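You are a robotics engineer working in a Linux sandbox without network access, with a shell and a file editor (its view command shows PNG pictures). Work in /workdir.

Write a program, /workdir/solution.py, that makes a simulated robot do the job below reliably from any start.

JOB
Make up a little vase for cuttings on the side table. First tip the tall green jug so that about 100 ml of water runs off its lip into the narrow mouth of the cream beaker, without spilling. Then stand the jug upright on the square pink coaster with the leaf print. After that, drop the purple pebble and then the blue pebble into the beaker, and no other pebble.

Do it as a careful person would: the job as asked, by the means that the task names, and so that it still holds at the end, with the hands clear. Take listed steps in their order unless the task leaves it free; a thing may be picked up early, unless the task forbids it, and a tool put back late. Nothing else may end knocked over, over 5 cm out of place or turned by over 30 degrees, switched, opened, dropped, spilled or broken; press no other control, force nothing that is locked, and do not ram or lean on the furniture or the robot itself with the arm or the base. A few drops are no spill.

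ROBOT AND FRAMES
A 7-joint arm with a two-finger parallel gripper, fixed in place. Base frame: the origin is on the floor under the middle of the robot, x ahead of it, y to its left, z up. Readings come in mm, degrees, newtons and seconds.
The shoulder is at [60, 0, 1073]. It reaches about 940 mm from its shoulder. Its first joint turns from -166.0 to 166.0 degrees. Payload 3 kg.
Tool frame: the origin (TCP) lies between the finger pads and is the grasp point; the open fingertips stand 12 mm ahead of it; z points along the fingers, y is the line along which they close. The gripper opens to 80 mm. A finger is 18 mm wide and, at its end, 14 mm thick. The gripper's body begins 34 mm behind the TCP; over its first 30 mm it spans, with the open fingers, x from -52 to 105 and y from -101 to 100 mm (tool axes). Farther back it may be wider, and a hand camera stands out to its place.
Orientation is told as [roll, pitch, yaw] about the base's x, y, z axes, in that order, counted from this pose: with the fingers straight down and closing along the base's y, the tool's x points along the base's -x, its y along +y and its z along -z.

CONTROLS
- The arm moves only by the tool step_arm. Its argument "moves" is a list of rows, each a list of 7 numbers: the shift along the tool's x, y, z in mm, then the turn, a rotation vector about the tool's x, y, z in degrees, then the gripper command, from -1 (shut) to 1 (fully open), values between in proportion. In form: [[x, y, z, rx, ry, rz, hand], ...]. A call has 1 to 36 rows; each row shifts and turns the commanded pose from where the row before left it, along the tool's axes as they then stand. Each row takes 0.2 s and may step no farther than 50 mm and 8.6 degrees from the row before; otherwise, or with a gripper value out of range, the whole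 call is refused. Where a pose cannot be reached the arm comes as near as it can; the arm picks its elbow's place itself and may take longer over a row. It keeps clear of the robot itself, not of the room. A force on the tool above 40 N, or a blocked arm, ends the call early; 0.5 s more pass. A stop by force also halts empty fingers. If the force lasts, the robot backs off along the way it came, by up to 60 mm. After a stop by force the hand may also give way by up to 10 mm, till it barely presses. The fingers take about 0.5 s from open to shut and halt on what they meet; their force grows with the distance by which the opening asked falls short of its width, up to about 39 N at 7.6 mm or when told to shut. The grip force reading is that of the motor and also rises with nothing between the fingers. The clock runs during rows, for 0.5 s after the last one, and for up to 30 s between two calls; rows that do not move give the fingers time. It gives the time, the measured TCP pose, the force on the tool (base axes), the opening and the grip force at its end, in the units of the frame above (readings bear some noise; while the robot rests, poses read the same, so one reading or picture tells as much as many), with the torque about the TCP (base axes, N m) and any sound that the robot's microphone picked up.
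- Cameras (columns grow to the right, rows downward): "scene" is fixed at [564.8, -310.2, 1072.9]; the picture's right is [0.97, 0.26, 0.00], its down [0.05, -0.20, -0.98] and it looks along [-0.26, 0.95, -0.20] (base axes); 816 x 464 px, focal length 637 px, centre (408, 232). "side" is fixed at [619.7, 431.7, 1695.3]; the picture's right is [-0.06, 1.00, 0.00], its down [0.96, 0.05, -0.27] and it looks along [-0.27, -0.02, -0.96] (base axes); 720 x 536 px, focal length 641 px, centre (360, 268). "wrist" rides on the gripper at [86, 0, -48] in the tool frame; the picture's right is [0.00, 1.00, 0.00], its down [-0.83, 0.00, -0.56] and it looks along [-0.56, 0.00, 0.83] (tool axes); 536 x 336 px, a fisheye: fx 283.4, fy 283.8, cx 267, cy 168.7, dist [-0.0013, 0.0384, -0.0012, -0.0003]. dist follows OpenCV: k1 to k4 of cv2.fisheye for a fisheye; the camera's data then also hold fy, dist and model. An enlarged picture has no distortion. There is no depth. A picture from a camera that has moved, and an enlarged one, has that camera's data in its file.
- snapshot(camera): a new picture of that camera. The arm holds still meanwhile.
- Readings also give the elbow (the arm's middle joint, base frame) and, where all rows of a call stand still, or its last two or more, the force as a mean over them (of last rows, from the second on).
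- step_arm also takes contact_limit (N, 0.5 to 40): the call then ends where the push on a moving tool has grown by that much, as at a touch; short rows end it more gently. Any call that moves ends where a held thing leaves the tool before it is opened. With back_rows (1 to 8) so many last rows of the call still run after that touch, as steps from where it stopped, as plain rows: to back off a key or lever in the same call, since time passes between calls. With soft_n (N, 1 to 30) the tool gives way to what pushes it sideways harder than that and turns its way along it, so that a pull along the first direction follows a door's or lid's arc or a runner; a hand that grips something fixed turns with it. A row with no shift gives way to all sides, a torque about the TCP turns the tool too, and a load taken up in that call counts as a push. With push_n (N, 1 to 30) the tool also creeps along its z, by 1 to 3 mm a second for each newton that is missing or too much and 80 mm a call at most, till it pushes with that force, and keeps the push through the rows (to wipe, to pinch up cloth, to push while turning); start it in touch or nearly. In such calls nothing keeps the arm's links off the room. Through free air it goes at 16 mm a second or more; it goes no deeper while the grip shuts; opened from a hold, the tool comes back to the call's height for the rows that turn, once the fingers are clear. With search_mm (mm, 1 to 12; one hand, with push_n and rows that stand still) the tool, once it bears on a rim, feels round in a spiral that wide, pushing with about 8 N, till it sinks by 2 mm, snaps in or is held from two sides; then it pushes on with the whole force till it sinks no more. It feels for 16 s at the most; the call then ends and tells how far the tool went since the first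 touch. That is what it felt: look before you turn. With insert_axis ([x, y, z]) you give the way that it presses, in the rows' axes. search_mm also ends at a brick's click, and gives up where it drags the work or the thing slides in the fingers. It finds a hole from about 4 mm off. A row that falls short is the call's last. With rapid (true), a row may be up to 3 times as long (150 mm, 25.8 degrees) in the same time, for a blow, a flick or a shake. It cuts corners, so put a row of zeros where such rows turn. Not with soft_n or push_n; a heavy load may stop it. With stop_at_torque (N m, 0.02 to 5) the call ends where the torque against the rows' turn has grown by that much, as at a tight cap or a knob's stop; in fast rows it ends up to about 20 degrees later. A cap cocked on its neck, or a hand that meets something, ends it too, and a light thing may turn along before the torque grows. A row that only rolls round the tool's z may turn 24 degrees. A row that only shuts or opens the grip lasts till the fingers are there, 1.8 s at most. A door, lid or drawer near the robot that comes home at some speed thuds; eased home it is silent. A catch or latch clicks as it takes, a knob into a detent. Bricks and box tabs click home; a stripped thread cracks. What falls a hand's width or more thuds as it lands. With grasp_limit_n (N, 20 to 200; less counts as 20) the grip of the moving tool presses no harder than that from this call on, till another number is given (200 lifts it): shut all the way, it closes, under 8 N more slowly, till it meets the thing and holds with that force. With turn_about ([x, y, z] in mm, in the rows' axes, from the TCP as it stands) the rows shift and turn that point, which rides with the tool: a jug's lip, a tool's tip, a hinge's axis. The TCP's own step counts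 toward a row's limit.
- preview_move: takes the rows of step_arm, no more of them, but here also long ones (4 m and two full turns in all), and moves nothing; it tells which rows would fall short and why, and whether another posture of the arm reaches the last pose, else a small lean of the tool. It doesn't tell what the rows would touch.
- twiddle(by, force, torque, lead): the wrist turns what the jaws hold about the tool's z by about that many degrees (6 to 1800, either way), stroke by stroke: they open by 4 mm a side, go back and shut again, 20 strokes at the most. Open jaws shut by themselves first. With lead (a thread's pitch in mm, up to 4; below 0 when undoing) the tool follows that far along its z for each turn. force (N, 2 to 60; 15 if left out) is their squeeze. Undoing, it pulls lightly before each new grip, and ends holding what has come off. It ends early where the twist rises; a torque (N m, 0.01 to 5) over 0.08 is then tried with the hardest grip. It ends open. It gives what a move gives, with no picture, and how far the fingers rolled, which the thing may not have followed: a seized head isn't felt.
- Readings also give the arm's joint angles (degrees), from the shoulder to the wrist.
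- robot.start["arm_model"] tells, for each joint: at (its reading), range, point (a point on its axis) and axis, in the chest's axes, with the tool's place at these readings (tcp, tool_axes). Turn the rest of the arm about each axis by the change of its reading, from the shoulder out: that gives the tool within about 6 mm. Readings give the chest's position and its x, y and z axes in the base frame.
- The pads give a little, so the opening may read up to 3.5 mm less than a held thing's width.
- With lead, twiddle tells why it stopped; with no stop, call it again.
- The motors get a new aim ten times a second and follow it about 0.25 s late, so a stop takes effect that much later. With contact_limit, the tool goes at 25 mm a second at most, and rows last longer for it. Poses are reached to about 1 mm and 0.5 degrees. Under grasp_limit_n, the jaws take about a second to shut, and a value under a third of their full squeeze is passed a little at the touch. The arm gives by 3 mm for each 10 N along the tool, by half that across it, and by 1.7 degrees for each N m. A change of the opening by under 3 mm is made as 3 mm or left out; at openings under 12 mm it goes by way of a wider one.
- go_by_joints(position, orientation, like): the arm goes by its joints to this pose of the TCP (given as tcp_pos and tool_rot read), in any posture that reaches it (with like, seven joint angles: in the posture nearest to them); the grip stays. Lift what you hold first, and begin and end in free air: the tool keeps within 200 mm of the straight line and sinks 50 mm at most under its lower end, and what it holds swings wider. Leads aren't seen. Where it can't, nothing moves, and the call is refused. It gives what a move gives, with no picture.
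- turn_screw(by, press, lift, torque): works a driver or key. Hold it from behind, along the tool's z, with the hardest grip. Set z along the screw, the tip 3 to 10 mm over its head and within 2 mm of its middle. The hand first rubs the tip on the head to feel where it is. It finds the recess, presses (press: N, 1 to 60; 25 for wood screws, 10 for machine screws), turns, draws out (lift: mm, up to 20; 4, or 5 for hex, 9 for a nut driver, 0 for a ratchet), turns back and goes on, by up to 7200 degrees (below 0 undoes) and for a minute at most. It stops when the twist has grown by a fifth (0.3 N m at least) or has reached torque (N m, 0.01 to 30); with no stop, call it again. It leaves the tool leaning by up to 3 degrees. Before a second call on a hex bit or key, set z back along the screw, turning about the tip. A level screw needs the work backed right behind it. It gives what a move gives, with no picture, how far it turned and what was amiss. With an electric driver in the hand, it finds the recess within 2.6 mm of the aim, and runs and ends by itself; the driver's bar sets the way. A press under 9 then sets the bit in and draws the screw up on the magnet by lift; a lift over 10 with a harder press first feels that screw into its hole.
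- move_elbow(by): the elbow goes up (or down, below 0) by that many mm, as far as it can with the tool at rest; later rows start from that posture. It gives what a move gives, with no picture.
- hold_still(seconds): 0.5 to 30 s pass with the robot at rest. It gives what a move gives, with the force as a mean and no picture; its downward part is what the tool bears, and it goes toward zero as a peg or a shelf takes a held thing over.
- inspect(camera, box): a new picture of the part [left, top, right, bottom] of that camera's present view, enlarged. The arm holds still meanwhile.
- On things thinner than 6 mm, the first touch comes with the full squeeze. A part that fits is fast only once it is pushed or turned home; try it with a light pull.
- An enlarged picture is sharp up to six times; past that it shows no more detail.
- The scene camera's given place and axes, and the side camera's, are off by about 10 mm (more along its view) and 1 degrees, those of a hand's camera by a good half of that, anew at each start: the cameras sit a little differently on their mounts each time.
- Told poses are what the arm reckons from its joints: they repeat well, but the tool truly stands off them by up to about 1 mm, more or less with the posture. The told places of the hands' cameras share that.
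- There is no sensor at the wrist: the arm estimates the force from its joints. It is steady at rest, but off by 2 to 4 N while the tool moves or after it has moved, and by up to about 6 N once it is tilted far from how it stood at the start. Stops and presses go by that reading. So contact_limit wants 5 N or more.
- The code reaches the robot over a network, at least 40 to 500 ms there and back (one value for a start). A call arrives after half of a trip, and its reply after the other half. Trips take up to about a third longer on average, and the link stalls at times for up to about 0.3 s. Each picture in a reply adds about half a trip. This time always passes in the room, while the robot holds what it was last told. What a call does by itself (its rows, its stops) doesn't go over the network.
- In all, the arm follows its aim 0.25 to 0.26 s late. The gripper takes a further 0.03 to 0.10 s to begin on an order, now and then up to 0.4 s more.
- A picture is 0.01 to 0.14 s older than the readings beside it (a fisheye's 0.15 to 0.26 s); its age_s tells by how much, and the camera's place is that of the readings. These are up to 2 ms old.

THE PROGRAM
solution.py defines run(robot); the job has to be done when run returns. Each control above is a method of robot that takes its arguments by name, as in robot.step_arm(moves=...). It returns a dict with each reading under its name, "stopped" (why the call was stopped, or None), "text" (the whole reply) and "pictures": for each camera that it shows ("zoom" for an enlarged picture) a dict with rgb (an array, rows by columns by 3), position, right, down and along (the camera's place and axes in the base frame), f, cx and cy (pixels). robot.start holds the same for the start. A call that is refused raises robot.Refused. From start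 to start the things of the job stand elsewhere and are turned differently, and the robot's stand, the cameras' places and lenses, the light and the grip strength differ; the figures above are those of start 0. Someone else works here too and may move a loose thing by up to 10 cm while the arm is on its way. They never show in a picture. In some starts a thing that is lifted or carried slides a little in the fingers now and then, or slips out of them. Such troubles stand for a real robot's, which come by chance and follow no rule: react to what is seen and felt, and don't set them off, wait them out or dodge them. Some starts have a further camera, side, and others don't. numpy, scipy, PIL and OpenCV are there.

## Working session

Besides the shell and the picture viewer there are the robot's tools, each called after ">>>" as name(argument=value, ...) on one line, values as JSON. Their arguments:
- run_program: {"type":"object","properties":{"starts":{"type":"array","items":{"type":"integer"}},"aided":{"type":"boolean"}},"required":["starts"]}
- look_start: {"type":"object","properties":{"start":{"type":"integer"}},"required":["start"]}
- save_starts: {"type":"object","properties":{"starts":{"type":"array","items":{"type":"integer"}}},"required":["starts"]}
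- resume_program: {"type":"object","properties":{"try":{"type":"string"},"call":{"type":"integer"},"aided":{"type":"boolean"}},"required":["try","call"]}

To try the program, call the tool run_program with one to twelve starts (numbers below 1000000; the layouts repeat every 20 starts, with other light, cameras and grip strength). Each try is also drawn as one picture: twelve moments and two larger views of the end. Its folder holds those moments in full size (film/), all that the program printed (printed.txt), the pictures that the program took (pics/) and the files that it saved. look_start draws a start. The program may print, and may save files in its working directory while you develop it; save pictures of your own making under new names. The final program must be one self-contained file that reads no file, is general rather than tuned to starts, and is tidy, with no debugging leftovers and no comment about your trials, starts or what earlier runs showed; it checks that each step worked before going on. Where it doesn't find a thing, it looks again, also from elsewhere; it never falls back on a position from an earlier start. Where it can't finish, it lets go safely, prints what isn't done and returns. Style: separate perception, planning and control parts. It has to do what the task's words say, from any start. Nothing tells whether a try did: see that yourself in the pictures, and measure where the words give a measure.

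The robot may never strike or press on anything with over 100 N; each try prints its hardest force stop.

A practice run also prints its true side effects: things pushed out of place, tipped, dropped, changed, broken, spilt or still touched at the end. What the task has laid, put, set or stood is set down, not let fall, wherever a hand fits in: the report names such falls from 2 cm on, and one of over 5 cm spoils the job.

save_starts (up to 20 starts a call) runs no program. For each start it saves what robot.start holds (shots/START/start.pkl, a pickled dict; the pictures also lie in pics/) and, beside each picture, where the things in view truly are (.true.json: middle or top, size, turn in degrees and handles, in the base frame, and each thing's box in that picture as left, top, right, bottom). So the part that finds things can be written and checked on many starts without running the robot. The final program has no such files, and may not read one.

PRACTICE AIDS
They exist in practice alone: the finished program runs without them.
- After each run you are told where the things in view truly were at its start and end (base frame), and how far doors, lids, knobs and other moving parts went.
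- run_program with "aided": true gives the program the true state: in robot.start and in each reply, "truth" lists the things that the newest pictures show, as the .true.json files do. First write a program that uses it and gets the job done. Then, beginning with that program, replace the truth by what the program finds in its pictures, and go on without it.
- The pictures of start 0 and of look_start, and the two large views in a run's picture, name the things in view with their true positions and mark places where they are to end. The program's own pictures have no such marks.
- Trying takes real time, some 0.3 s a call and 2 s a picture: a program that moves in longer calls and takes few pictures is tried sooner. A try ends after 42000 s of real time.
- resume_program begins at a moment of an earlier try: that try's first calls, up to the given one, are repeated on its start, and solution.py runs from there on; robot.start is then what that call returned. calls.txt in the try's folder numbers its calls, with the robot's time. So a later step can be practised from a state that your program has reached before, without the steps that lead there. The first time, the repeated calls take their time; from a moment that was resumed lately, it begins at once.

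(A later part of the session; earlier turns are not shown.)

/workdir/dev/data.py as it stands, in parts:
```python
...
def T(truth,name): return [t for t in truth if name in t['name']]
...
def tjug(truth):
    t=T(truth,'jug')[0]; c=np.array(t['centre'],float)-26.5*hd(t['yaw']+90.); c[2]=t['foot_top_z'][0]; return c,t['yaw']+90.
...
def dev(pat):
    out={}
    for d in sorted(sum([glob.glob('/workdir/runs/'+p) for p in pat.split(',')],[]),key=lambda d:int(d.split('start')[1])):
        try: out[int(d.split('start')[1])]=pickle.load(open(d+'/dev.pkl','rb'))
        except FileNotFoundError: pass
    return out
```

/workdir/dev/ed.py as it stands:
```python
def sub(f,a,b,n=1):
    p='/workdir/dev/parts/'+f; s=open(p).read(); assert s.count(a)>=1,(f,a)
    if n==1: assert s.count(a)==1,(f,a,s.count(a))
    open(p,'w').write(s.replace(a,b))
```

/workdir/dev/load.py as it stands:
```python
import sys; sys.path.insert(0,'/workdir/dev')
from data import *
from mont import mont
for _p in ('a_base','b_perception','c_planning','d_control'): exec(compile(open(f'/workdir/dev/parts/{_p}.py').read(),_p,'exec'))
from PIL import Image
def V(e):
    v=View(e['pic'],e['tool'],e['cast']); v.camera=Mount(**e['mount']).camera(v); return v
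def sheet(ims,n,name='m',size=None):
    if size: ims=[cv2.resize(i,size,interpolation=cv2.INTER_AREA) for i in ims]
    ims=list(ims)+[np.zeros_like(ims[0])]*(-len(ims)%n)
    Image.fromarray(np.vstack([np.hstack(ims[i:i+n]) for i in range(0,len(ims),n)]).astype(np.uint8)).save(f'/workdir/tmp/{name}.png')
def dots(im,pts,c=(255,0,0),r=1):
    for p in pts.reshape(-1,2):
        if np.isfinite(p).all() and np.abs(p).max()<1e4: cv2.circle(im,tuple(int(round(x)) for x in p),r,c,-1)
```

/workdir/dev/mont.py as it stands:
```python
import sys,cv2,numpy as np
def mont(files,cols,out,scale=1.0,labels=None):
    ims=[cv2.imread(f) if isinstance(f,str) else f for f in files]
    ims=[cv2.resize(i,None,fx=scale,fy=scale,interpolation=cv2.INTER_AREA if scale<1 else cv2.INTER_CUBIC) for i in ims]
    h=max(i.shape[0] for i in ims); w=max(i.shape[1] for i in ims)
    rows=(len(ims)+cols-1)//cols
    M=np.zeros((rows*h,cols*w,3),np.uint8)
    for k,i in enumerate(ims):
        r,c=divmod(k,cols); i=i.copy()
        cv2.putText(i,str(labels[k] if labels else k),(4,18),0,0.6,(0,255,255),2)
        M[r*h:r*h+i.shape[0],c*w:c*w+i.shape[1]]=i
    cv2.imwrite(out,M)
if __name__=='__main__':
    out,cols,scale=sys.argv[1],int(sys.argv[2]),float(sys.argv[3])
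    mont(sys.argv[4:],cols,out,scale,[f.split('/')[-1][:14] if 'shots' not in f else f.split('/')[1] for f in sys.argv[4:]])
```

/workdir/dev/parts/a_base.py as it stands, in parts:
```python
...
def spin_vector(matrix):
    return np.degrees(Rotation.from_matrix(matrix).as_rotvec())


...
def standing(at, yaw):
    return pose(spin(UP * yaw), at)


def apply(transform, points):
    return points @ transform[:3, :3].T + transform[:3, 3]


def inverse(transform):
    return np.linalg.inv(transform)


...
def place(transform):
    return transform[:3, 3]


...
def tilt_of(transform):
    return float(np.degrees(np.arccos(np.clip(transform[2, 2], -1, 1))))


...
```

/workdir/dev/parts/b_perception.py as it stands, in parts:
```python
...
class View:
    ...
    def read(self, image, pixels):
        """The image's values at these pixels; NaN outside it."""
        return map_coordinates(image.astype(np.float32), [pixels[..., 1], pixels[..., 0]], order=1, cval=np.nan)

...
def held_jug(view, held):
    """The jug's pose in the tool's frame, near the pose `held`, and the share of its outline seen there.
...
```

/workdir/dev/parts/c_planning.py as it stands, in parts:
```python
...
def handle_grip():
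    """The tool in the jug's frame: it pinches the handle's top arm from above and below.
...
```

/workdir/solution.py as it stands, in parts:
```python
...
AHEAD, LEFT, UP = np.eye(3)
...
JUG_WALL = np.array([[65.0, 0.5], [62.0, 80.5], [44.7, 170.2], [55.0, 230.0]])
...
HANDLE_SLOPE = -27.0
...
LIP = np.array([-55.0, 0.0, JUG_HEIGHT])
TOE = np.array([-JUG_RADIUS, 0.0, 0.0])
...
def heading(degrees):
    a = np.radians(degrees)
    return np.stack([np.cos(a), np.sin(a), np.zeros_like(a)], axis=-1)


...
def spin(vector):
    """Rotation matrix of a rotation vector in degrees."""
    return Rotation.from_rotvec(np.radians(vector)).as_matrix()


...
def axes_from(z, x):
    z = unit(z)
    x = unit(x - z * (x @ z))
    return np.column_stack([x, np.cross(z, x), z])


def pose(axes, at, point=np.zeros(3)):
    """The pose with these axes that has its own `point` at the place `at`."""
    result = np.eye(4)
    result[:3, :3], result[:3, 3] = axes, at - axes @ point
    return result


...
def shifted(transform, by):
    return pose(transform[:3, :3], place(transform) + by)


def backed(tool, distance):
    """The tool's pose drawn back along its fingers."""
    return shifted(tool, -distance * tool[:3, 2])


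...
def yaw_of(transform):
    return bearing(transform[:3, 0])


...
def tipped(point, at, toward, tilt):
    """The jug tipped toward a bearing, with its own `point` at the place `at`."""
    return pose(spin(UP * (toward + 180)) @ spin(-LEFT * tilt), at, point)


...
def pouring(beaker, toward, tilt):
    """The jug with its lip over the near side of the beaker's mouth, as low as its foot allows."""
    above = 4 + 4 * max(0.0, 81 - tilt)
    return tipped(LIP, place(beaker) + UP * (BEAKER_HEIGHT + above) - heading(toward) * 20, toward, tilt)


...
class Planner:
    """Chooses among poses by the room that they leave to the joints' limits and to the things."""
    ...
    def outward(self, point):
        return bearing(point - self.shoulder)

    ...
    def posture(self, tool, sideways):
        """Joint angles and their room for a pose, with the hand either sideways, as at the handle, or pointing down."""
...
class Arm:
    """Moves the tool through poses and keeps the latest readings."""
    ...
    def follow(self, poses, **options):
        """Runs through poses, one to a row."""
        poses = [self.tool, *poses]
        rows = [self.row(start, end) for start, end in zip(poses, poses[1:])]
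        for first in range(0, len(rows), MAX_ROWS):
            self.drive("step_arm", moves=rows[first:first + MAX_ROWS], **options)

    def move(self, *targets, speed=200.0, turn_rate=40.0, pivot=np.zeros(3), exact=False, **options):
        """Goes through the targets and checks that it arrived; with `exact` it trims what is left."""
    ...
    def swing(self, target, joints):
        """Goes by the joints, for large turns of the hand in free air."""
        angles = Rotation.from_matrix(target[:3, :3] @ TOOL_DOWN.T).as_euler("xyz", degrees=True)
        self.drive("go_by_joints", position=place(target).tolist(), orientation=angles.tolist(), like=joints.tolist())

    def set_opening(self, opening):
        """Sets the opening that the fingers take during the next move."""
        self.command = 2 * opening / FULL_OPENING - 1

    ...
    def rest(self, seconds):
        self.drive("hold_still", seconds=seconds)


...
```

View /workdir/tmp/m.png

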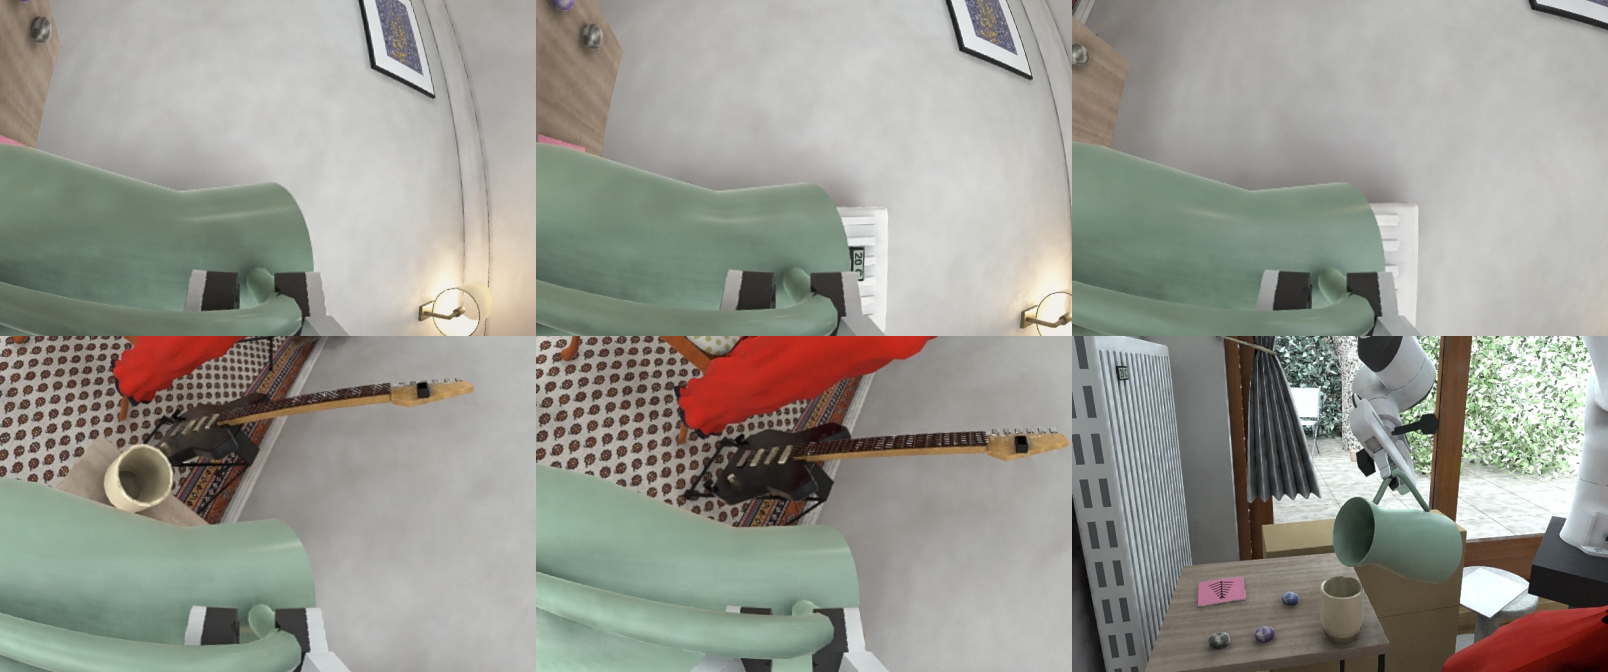

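View /workdir/runs/026_start12/film.png

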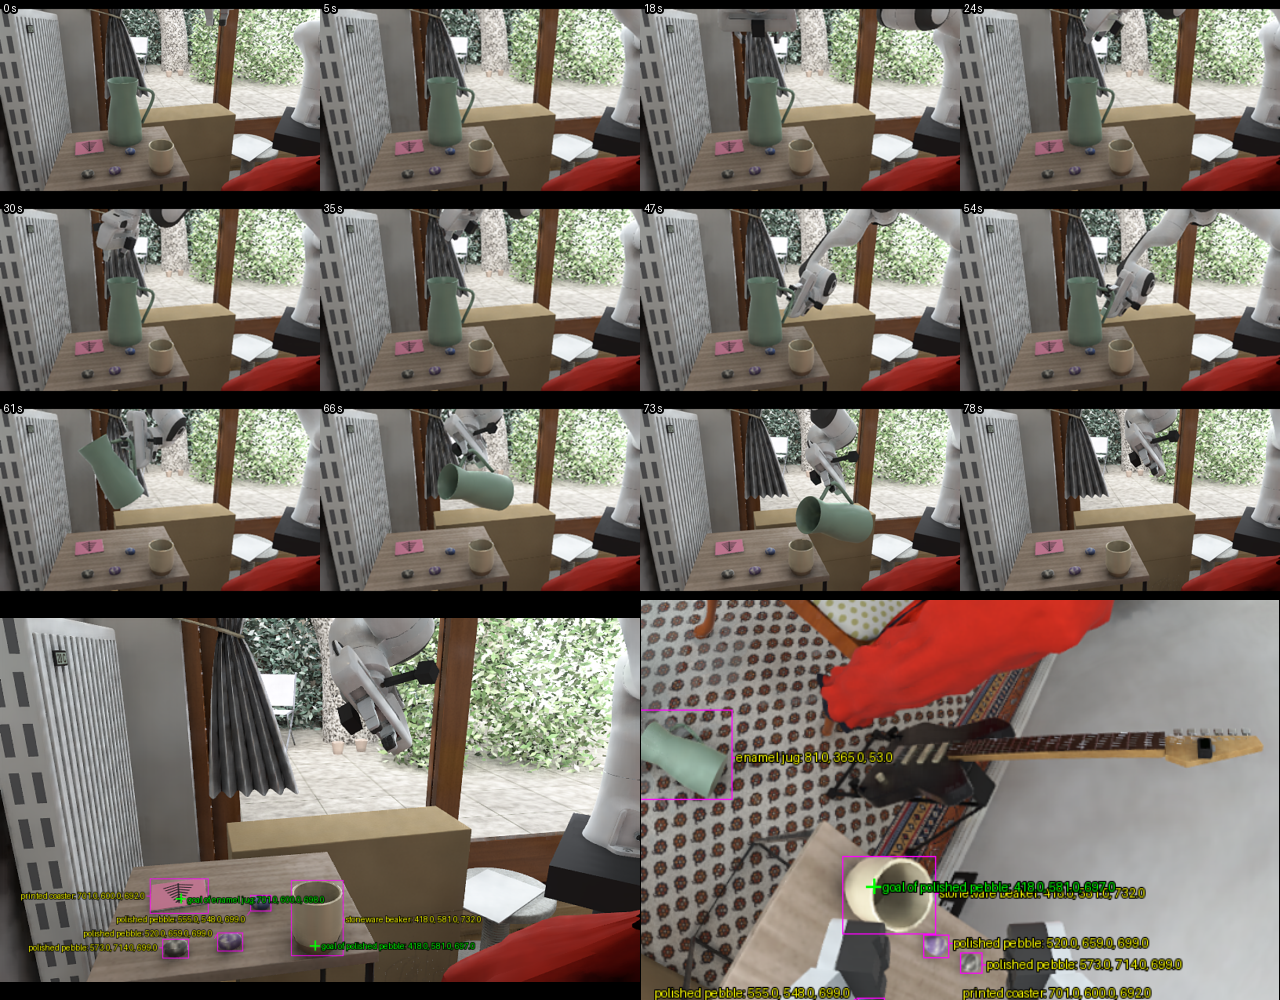

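```bash
cd /workdir; ls dev runs
```

```text
dev:
__pycache__
aided_job.py
build.sh
calib.py
data.py
dry.py
ed.py
kin.py
last.sh
lib.py
load.py
mont.py
parts
plantest.py
shapefit.py
showlog.py

runs:
002_start0
003_start17
004_start0
005_start0
006_start0
007_start0
008_start0
009_start0
010_start0
011_start0
012_start2
013_start15
014_start0
014_start1
014_start15
014_start2
014_start3
014_start35
014_start4
014_start5
014_start6
014_start7
014_start8
014_start9
015_start15
016_start15
017_start0
017_start15
017_start2
018_start2
019_start2
020_start0
020_start15
020_start2
021_start0
021_start10
021_start11
021_start13
021_start15
021_start16
021_start3
021_start4
021_start5
021_start6
021_start7
021_start8
022_start6
023_start0
023_start10
023_start11
023_start13
023_start15
023_start16
023_start18
023_start3
023_start4
023_start5
023_start7
023_start8
024_start0
025_start0
025_start11
025_start5
026_start1
026_start10
026_start12
026_start2
026_start3
026_start4
026_start6
026_start7
026_start8
026_start9
```

```bash
cd /workdir && cat > tmp/b.py <<'EOF'
exec(open('/workdir/dev/load.py').read())
D=dev('026*')
ims=[]
for s in (12,6,7,2):
    L,N=D[s]
    es=[e for e in L if 'check_hold' in e['tag']]
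    ims+=[cv2.resize(es[i]['pic']['rgb'][216:336,160:350],None,fx=2,fy=2,interpolation=cv2.INTER_CUBIC) for i in (0,2,3,4)]
    g=[e for e in L if 'jug_in_place' in e['tag']][-1]
    t=[e for e in L if e['tag'].startswith('take_jug/find')][-1]
    c,yaw=tjug(t['truth']); J=standing(c,yaw); nom=J@handle_grip()
    print(s,'tool in nominal grip frame',place(inverse(nom)@g['tool']),spin_vector((inverse(nom)@g['tool'])[:3,:3]))
    for e in es:
        t=T(e['truth'],'jug')
        if t: print('   ',round(e['t']),t[0]['tilt'],t[0]['yaw'],'est',round(tilt_of(e['tool']@held_jug(V(e),e['held'])[0]),1),'centre in tool',apply(inverse(e['tool']),np.array(t[0]['centre'])))
sheet(ims,4)
EOF
python3 tmp/b.py
```

```text
12 tool in nominal grip frame [ 0.6 -0.4  0.2] [ 0.3 -0.6  0. ]
    55 0 135.0 est 0.8 centre in tool [-18.3 -87.3  22.4]
    58 13 134.0 est 13.8 centre in tool [-18.8 -87.2  23.3]
    62 30 134.0 est 30.5 centre in tool [-19.  -88.3  22.7]
    68 72 163.0 est 72.9 centre in tool [-21.6 -87.4  24.5]
    73 69 159.0 est 70.9 centre in tool [-24.8 -84.8  37.2]
6 tool in nominal grip frame [ 0.6  0.  -0.3] [0.1 0.3 0.1]
    83 0 154.0 est 0.0 centre in tool [-20.6 -87.1  22.6]
    86 14 154.0 est 14.3 centre in tool [-21.  -86.8  22.3]
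    90 31 157.0 est 31.3 centre in tool [-15.  -87.5  24.9]
    95 72 170.0 est 72.3 centre in tool [-16.5 -86.6  26.4]
    101 74 171.0 est 74.1 centre in tool [-16.7 -86.6  26. ]
    108 74 147.0 est 73.9 centre in tool [-16.7 -86.4  25.9]
    114 27 157.0 est 27.6 centre in tool [-16.5 -87.   25.5]
    119 7 158.0 est 6.7 centre in tool [-16.1 -87.7  23.4]
7 tool in nominal grip frame [ 0.1 -0.3  0.9] [ 0.1 -0.6 -0.3]
    80 0 136.0 est 0.4 centre in tool [-19.4 -87.4  22.8]
    83 14 136.0 est 14.1 centre in tool [-19.2 -86.5  22.5]
    87 30 136.0 est 30.2 centre in tool [-19.2 -87.5  21.7]
    92 72 173.0 est 72.9 centre in tool [-20.6 -86.8  24. ]
    96 73 174.0 est 73.5 centre in tool [-22.3 -85.8  22.7]
    103 74 135.0 est 74.1 centre in tool [-22.7 -86.7  23.6]
    109 28 145.0 est 27.6 centre in tool [-21.8 -87.5  20.7]
    113 7 145.0 est 7.7 centre in tool [-20.  -87.4  19. ]
2 tool in nominal grip frame [ 0.3  0.4 -0.7] [ 0.2 -0.2  0.1]
    58 0 135.0 est 0.1 centre in tool [-20.  -87.2  23.4]
    61 14 135.0 est 13.8 centre in tool [-21.1 -86.8  23.1]
    65 31 135.0 est 30.6 centre in tool [-19.8 -86.9  22.9]
    70 73 156.0 est 73.3 centre in tool [-21.3 -87.1  22.9]
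    76 74 156.0 est 74.2 centre in tool [-21.1 -87.4  23.8]
    83 74 136.0 est 73.8 centre in tool [-21.2 -86.6  23.4]
    89 27 146.0 est 26.8 centre in tool [-19.5 -87.2  22.7]
    94 6 146.0 est 6.1 centre in tool [-19.  -87.   22.6]
```

View /workdir/tmp/m.png

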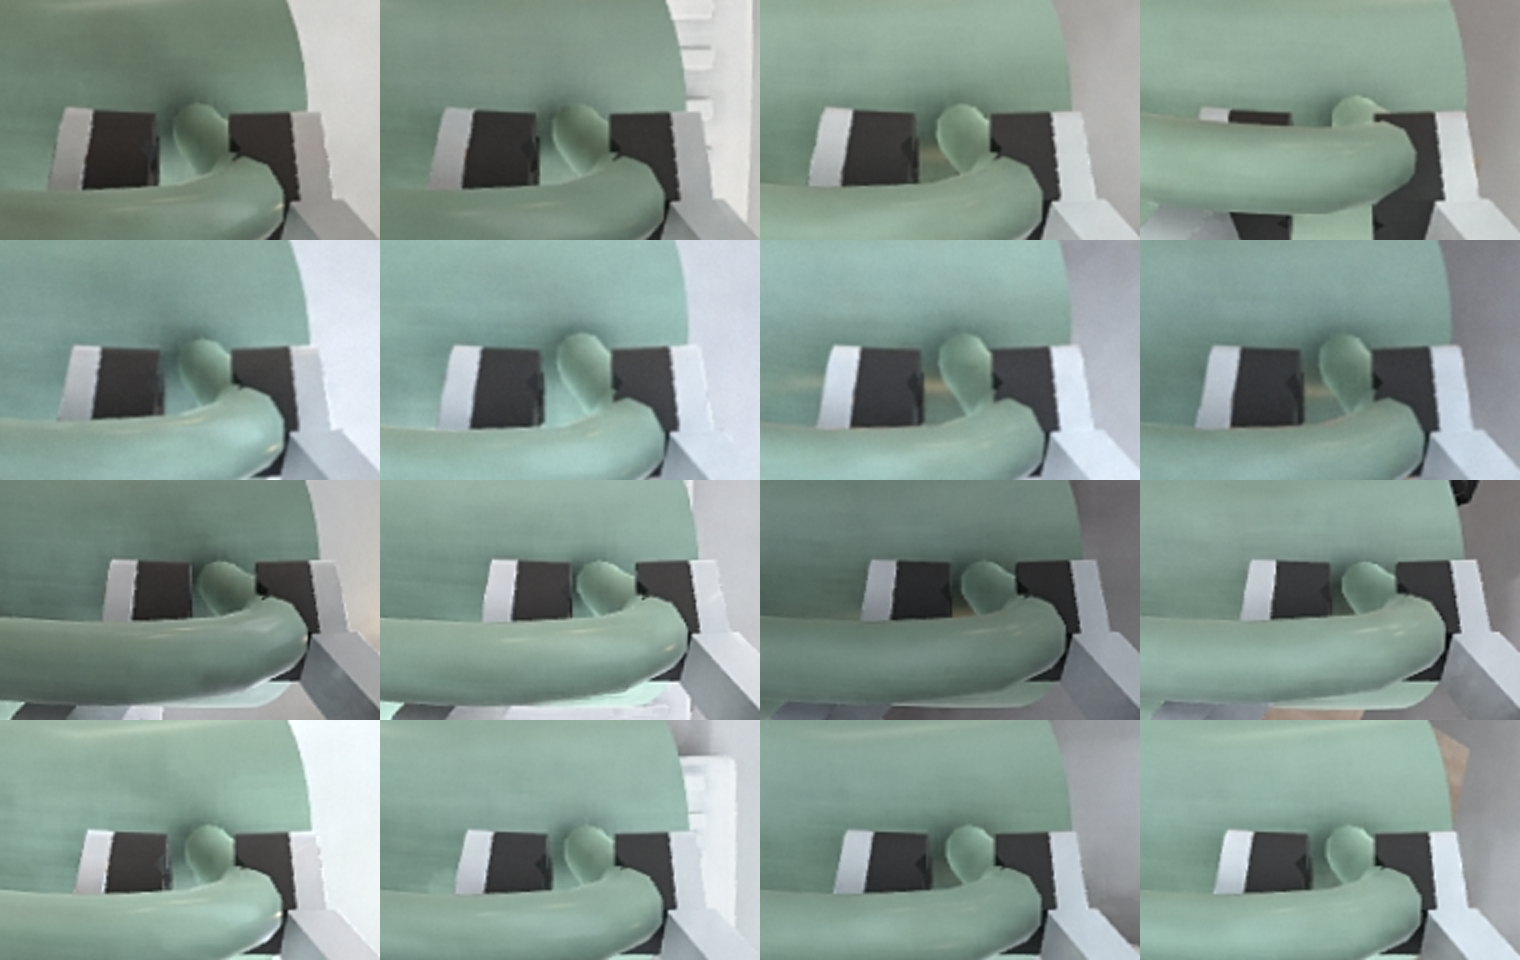

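```bash
cd /workdir && tail -14 runs/026_start12/calls.txt
cat > dev/exp1.py <<'EOF'
import pickle
def run(robot):
    L,N=pickle.load(open('/workdir/runs/026_start12/dev.pkl','rb'))
    arm=Arm(robot); arm.command=-1.0; arm.rest(0.5)
    def show(tag):
        r=robot.snapshot(camera='wrist'); t=[t for t in r['truth'] if 'jug' in t['name']]
        print(tag,arm.readings['time_s'],arm.opening,arm.readings['gripper_force'],t and (t[0]['tilt'],t[0]['yaw'],np.round(apply(inverse(arm.tool),np.array(t[0]['centre'])),1)))
    try:
        for i in range(4):
            show('rest'); arm.rest(3.0)
        ready=L[-2]['tool']; start=arm.tool
        mid=shifted(ready,UP*75)
        arm.move(mid,speed=90,turn_rate=20); arm.rest(0.5); show('mid')
        arm.move(ready,speed=90); arm.rest(0.5); show('ready')
        arm.rest(3); show('ready')
        arm.move(mid,speed=80); arm.rest(0.5); show('mid')
    except Trouble as t: print(t)
EOF
cat dev/parts/{a_base,b_perception,c_planning,d_control}.py dev/exp1.py > solution.py
```

```text
47 61.2 s step_arm
48 62.4 s hold_still
49 62.6 s snapshot
50 66.4 s step_arm
51 67.6 s hold_still
52 67.8 s snapshot
53 68.1 s inspect
54 71.6 s step_arm
55 72.9 s hold_still
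56 73.1 s snapshot
57 73.5 s snapshot
58 75.2 s step_arm
59 76.9 s step_arm
60 77.8 s step_arm
```

>>> resume_program(try="026_start12", call=53, aided=true)

```text
start 12: the program ran to its end; ended at 97 s after 18 calls; force stops 0; side effects: enamel jug tipped; spilled 219 ml or g; enamel jug was dropped, not set down; something was spilt; picture: runs/027_start12/film.png
truly, at the start (base frame, mm): enamel jug middle [625.0, 455.0, 805.0], turned 135.0 degrees; stoneware beaker middle [415.0, 571.0, 732.0], turned -165.0 degrees; printed coaster middle [701.0, 600.0, 692.0], turned 51.0 degrees; polished pebble middle [520.0, 658.0, 699.0], turned 49.0 degrees; polished pebble middle [555.0, 548.0, 699.0], turned 15.0 degrees
truly, at the end (base frame, mm): enamel jug middle [507.0, 172.0, 53.0], turned 139.0 degrees; stoneware beaker middle [415.0, 571.0, 732.0], turned -165.0 degrees; printed coaster middle [702.0, 600.0, 692.0], turned 51.0 degrees; polished pebble middle [520.0, 659.0, 699.0], turned 49.0 degrees; polished pebble middle [555.0, 549.0, 699.0], turned 15.0 degrees; polished pebble middle [573.0, 714.0, 699.0], turned -135.0 degrees; side table middle [601.0, 559.0, 347.0], turned -135.0 degrees
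rest 69.5 12.2 20.8 (72, 163.0, array([-21.6, -87.4,  24.3]))
rest 73.4 12.2 21.3 (72, 163.0, array([-21.6, -87.3,  24.4]))
rest 77.4 12.2 21.1 (72, 163.0, array([-21.6, -87.3,  24.4]))
rest 81.4 12.2 21.5 (72, 163.0, array([-21.6, -87.3,  24.4]))
mid 88.8 12.2 21.2 (73, 160.0, array([-21.6, -87.4,  29.8]))
ready 92.0 0.0 17.2 (78, 153.0, array([-490.6, -768.5,  164.8]))
ready 96.0 0.0 16.8 (93, 139.0, array([-471.2, -786.1,  195.5]))
stopped in row 1: the held thing left the tool; the commanded pose is now the measured one
```

```bash
cd /workdir && cat > dev/exp1.py <<'EOF'
import pickle
def run(robot):
    L,N=pickle.load(open('/workdir/runs/026_start12/dev.pkl','rb'))
    arm=Arm(robot); arm.command=-1.0; arm.rest(0.5)
    def show(tag):
        r=robot.snapshot(camera='wrist'); t=[t for t in r['truth'] if 'jug' in t['name']]
        print(tag,arm.readings['time_s'],arm.opening,arm.readings['gripper_force'],t and (t[0]['tilt'],t[0]['yaw'],np.round(apply(inverse(arm.tool),np.array(t[0]['centre'])),1)),np.round(arm.readings['force']),arm.readings['wrist_torque'])
    try:
        ready=L[-2]['tool']; start=arm.tool
        mid=shifted(ready,UP*75)
        for p in np.linspace(0,1,6)[1:]:
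            arm.move(pose(start[:3,:3],place(start)+(place(mid)-place(start))*p),speed=20,turn_rate=20); arm.rest(0.5); show('side')
        for p in (50,25,0,25,50,75):
            arm.move(shifted(ready,UP*p),speed=20); arm.rest(0.5); show('down %d'%p)
    except Trouble as t: print(t)
EOF
cat dev/parts/{a_base,b_perception,c_planning,d_control}.py dev/exp1.py > solution.py
```

```text
(no output)
```

>>> resume_program(try="026_start12", call=53, aided=true)

```text
start 12: the program ran to its end; ended at 109 s after 34 calls; force stops 0; side effects: enamel jug tipped; enamel jug is still touched; picture: runs/028_start12/film.png
truly, at the start (base frame, mm): enamel jug middle [625.0, 455.0, 805.0], turned 135.0 degrees; stoneware beaker middle [415.0, 571.0, 732.0], turned -165.0 degrees; printed coaster middle [701.0, 600.0, 692.0], turned 51.0 degrees; polished pebble middle [520.0, 658.0, 699.0], turned 49.0 degrees; polished pebble middle [555.0, 548.0, 699.0], turned 15.0 degrees
truly, at the end (base frame, mm): enamel jug middle [372.0, 426.0, 926.0], turned 163.0 degrees; stoneware beaker middle [415.0, 571.0, 732.0], turned -165.0 degrees; printed coaster middle [701.0, 600.0, 692.0], turned 51.0 degrees; polished pebble middle [520.0, 658.0, 699.0], turned 49.0 degrees; polished pebble middle [555.0, 548.0, 699.0], turned 15.0 degrees; polished pebble middle [573.0, 714.0, 699.0], turned -135.0 degrees
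side 72.9 12.2 21.2 (72, 163.0, array([-21.6, -87.3,  24. ])) [  2.   1. -10.] [0.64, 0.22, 0.03]
side 76.5 12.2 20.3 (72, 163.0, array([-21.6, -87.4,  24.7])) [  2.  -2. -10.] [0.63, 0.25, 0.02]
side 80.0 12.2 20.4 (72, 163.0, array([-20.8, -87.2,  24.5])) [  3.   1. -10.] [0.45, 0.23, 0.3]
side 83.6 12.2 21.3 (72, 163.0, array([-21.3, -87.3,  24.6])) [  2.  -1. -10.] [0.48, 0.21, -0.09]
side 87.2 12.2 21.0 (72, 163.0, array([-21.5, -87. ,  24.2])) [  2.  -1. -11.] [0.82, 0.4, -0.03]
down 50 90.8 12.2 20.6 (73, 164.0, array([-21. , -87.4,  24.1])) [ 1.  0. -8.] [0.54, 0.2, -0.04]
down 25 94.3 12.2 20.9 (73, 163.0, array([-21.1, -87.4,  24.5])) [  2.  -1. -10.] [0.62, 0.0, 0.07]
down 0 97.9 12.2 20.9 (73, 164.0, array([-21.2, -86.8,  24.5])) [  2.  -2. -11.] [0.67, 0.11, -0.18]
down 25 101.5 12.2 20.9 (73, 163.0, array([-21.5, -87.2,  24.8])) [  1.  -1. -12.] [0.67, 0.36, -0.31]
down 50 105.0 12.2 21.8 (73, 164.0, array([-21.6, -86.7,  24.1])) [ -1.  -2. -12.] [0.78, 0.17, -0.15]
down 75 108.6 12.2 20.8 (73, 163.0, array([-21.9, -87.4,  24.2])) [  0.  -1. -12.] [0.73, 0.18, -0.18]
```

```bash
cd /workdir
cat > dev/exp2.py <<'EOF'
import os,pickle
VARIANTS=[(45,22,-2.5,0,0),(45,25,-2.5,0,0),(45,25,-2.5,12,0),(45,22,1,0,0),(45,23,1,12,0),(36,27,-2.5,0,0),(36,27,-2.5,10,0),(36,26,0,0,0),(25,29,-2.5,0,-8),(15,30,-2.5,0,-13),(0,30.5,-2.5,0,-19),(55,19,-2.5,12,0)]
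def grip_of(phi,s,dz,psi):
    out=spin(-LEFT*HANDLE_SLOPE)@AHEAD; p=np.radians(phi)
    axes=axes_from(-LEFT*np.cos(p)-out*np.sin(p),out*np.cos(p)-LEFT*np.sin(p))
    axes=spin(out*-psi)@axes
    return backed(pose(axes,np.array([71.5,0,189.4])+out*s),-dz)
def ease(arm,target,speed,rate,pivot,**o):
    start=arm.tool; turn=spin_vector(start[:3,:3].T@target[:3,:3]); a,b=apply(start,pivot),apply(target,pivot)
    n=int(np.ceil(max(np.linalg.norm(b-a)/speed,np.linalg.norm(turn)/rate)/0.2))+4
    w=np.minimum(np.minimum(np.arange(n)+0.5,np.arange(n)[::-1]+0.5),4); parts=np.cumsum(w)/w.sum()
    arm.follow([pose(start[:3,:3]@spin(turn*p),a+(b-a)*p,pivot) for p in parts],**o)
def run(robot):
    for k in range(99):
        try: os.mkdir('/workdir/tmp/slot%d'%k); break
        except FileExistsError: pass
    phi,s,dz,roll,psi=VARIANTS[k]; print('V',k,VARIANTS[k])
    arm=Arm(robot); P=Planner(robot.start)
    tr=robot.start['truth']; t=[t for t in tr if 'jug' in t['name']][0]; b=[t for t in tr if 'beaker' in t['name']][0]
    c=np.array(t['centre'],float)-26.5*heading(t['yaw']+90.); c[2]=690; jug=standing(c,t['yaw']+90.)
    beaker=standing(np.r_[b['centre'][:2],690.],0)
    grip=jug@grip_of(phi,s,dz,psi); held=inverse(grip)@jug; c0=apply(held,np.array([26.5,0,115.]))
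    def show(tag):
        r=robot.snapshot(camera='wrist'); t=[t for t in r['truth'] if 'jug' in t['name']]
        if not t: print(tag,arm.opening,'unseen',end=' | '); return
        d=apply(inverse(arm.tool),np.array(t[0]['centre']))-c0
        print(tag,'o%.1f t%s'%(arm.opening,t[0].get('tilt')),'%d,%d,%d'%tuple(np.round(d)),end=' | ')
    def go(j,speed=35,rate=8,pivot=np.array([0,0,100.])): ease(arm,j@inverse(held),speed,rate,apply(held,pivot))
    try:
        arm.set_opening(34); pre=backed(grip,70); hi=shifted(pre,UP*170)
        arm.swing(hi,P.posture(hi,True)[0]); arm.move(pre); arm.move(backed(grip,20),speed=70); arm.rest(0.5); arm.move(grip,speed=40,exact=True); arm.rest(0.5)
        arm.grip(0,9,grasp_limit_n=20); print('F',arm.readings['gripper_force'],end=' '); show('g')
        toward=yaw_of(jug)+180; toe=apply(jug,TOE)
        go(tipped(TOE,toe-heading(toward)*30,toward,27),40,12,TOE)
        go(tipped(TOE,toe-heading(toward)*40+UP*130,toward,35),60,12,TOE); show('35')
        to=P.outward(place(beaker))+15
        def at(tilt,up=0,side=0):
            j=shifted(pouring(beaker,to,tilt),UP*(10+up)+heading(to+90)*side)
            js=[j@pose(spin(UP*r),np.zeros(3)) for r in (roll,-roll)]
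            return max(js,key=lambda j:(j@inverse(held))[2,2])
        go(at(74,60),45,10); go(at(74)); show('74')
        go(at(84),30,6,LIP); show('84')
        go(at(93),30,7,LIP); show('93')
        for amp in (5,10,20):
            T0=arm.tool; arm.follow([shifted(T0,heading(to+90)*amp*x) for x in (1,2,1,0)]); show('w%d'%amp)
        go(at(70,60),40,14,LIP); show('70')
        for tilt in (25,12,3):
            go(tipped(TOE,toe+UP*120,toward,tilt),60,12); show(str(tilt))
    except Trouble as t: print('TROUBLE',str(t)[:60])
EOF
cat dev/parts/{a_base,b_perception,c_planning,d_control}.py dev/exp2.py > solution.py; rm -rf tmp/slot*
cat > tmp/c.py <<'EOF'
exec(open('/workdir/solution.py').read())
for v in VARIANTS:
    g=grip_of(v[0],v[1],v[2],v[4])
    pts=np.array([[x,y,z] for x in (-20,20) for y in np.linspace(-100,100,21) for z in (-34,-50,-70)],float)
    p=apply(g,pts); d=np.hypot(p[:,0],p[:,1])-np.interp(p[:,2],JUG_WALL[:,1],JUG_WALL[:,0],right=0)
    print(v,round(d.min(),1),g[:3,2].round(2))
print(np.abs(grip_of(45,22,-2.5,0)-handle_grip()).max())
EOF
python3 tmp/c.py
```

```text
(45, 22, -2.5, 0, 0) 7.7 [-0.63 -0.71  0.32]
(45, 25, -2.5, 0, 0) 9.7 [-0.63 -0.71  0.32]
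(45, 25, -2.5, 12, 0) 9.7 [-0.63 -0.71  0.32]
(45, 22, 1, 0, 0) 4.7 [-0.63 -0.71  0.32]
(45, 23, 1, 12, 0) 5.4 [-0.63 -0.71  0.32]
(36, 27, -2.5, 0, 0) 7.6 [-0.52 -0.81  0.27]
(36, 27, -2.5, 10, 0) 7.6 [-0.52 -0.81  0.27]
(36, 26, 0, 0, 0) 4.9 [-0.52 -0.81  0.27]
(25, 29, -2.5, 0, -8) 16.8 [-0.43 -0.9   0.08]
(15, 30, -2.5, 0, -13) 21.2 [-0.33 -0.94 -0.08]
(0, 30.5, -2.5, 0, -19) 23.7 [-0.15 -0.95 -0.29]
(55, 19, -2.5, 12, 0) 8.7 [-0.73 -0.57  0.37]
0.012209005729971523
```

```bash
cd /workdir && sed -i 's/(25,29,-2.5,0,-8),(15,30,-2.5,0,-13),(0,30.5,-2.5,0,-19)/(25,29,-2.5,0,-2),(15,30,-2.5,0,-5),(0,30.5,-2.5,0,-9)/' dev/exp2.py && cat dev/parts/{a_base,b_perception,c_planning,d_control}.py dev/exp2.py > solution.py && python3 tmp/c.py | tail -5
```

```text
(25, 29, -2.5, 0, -2) 7.2 [-0.39 -0.91  0.16]
(15, 30, -2.5, 0, -5) 7.8 [-0.27 -0.96  0.04]
(0, 30.5, -2.5, 0, -9) 6.6 [-0.07 -0.99 -0.14]
(55, 19, -2.5, 12, 0) 8.7 [-0.73 -0.57  0.37]
0.012209005729971523
```

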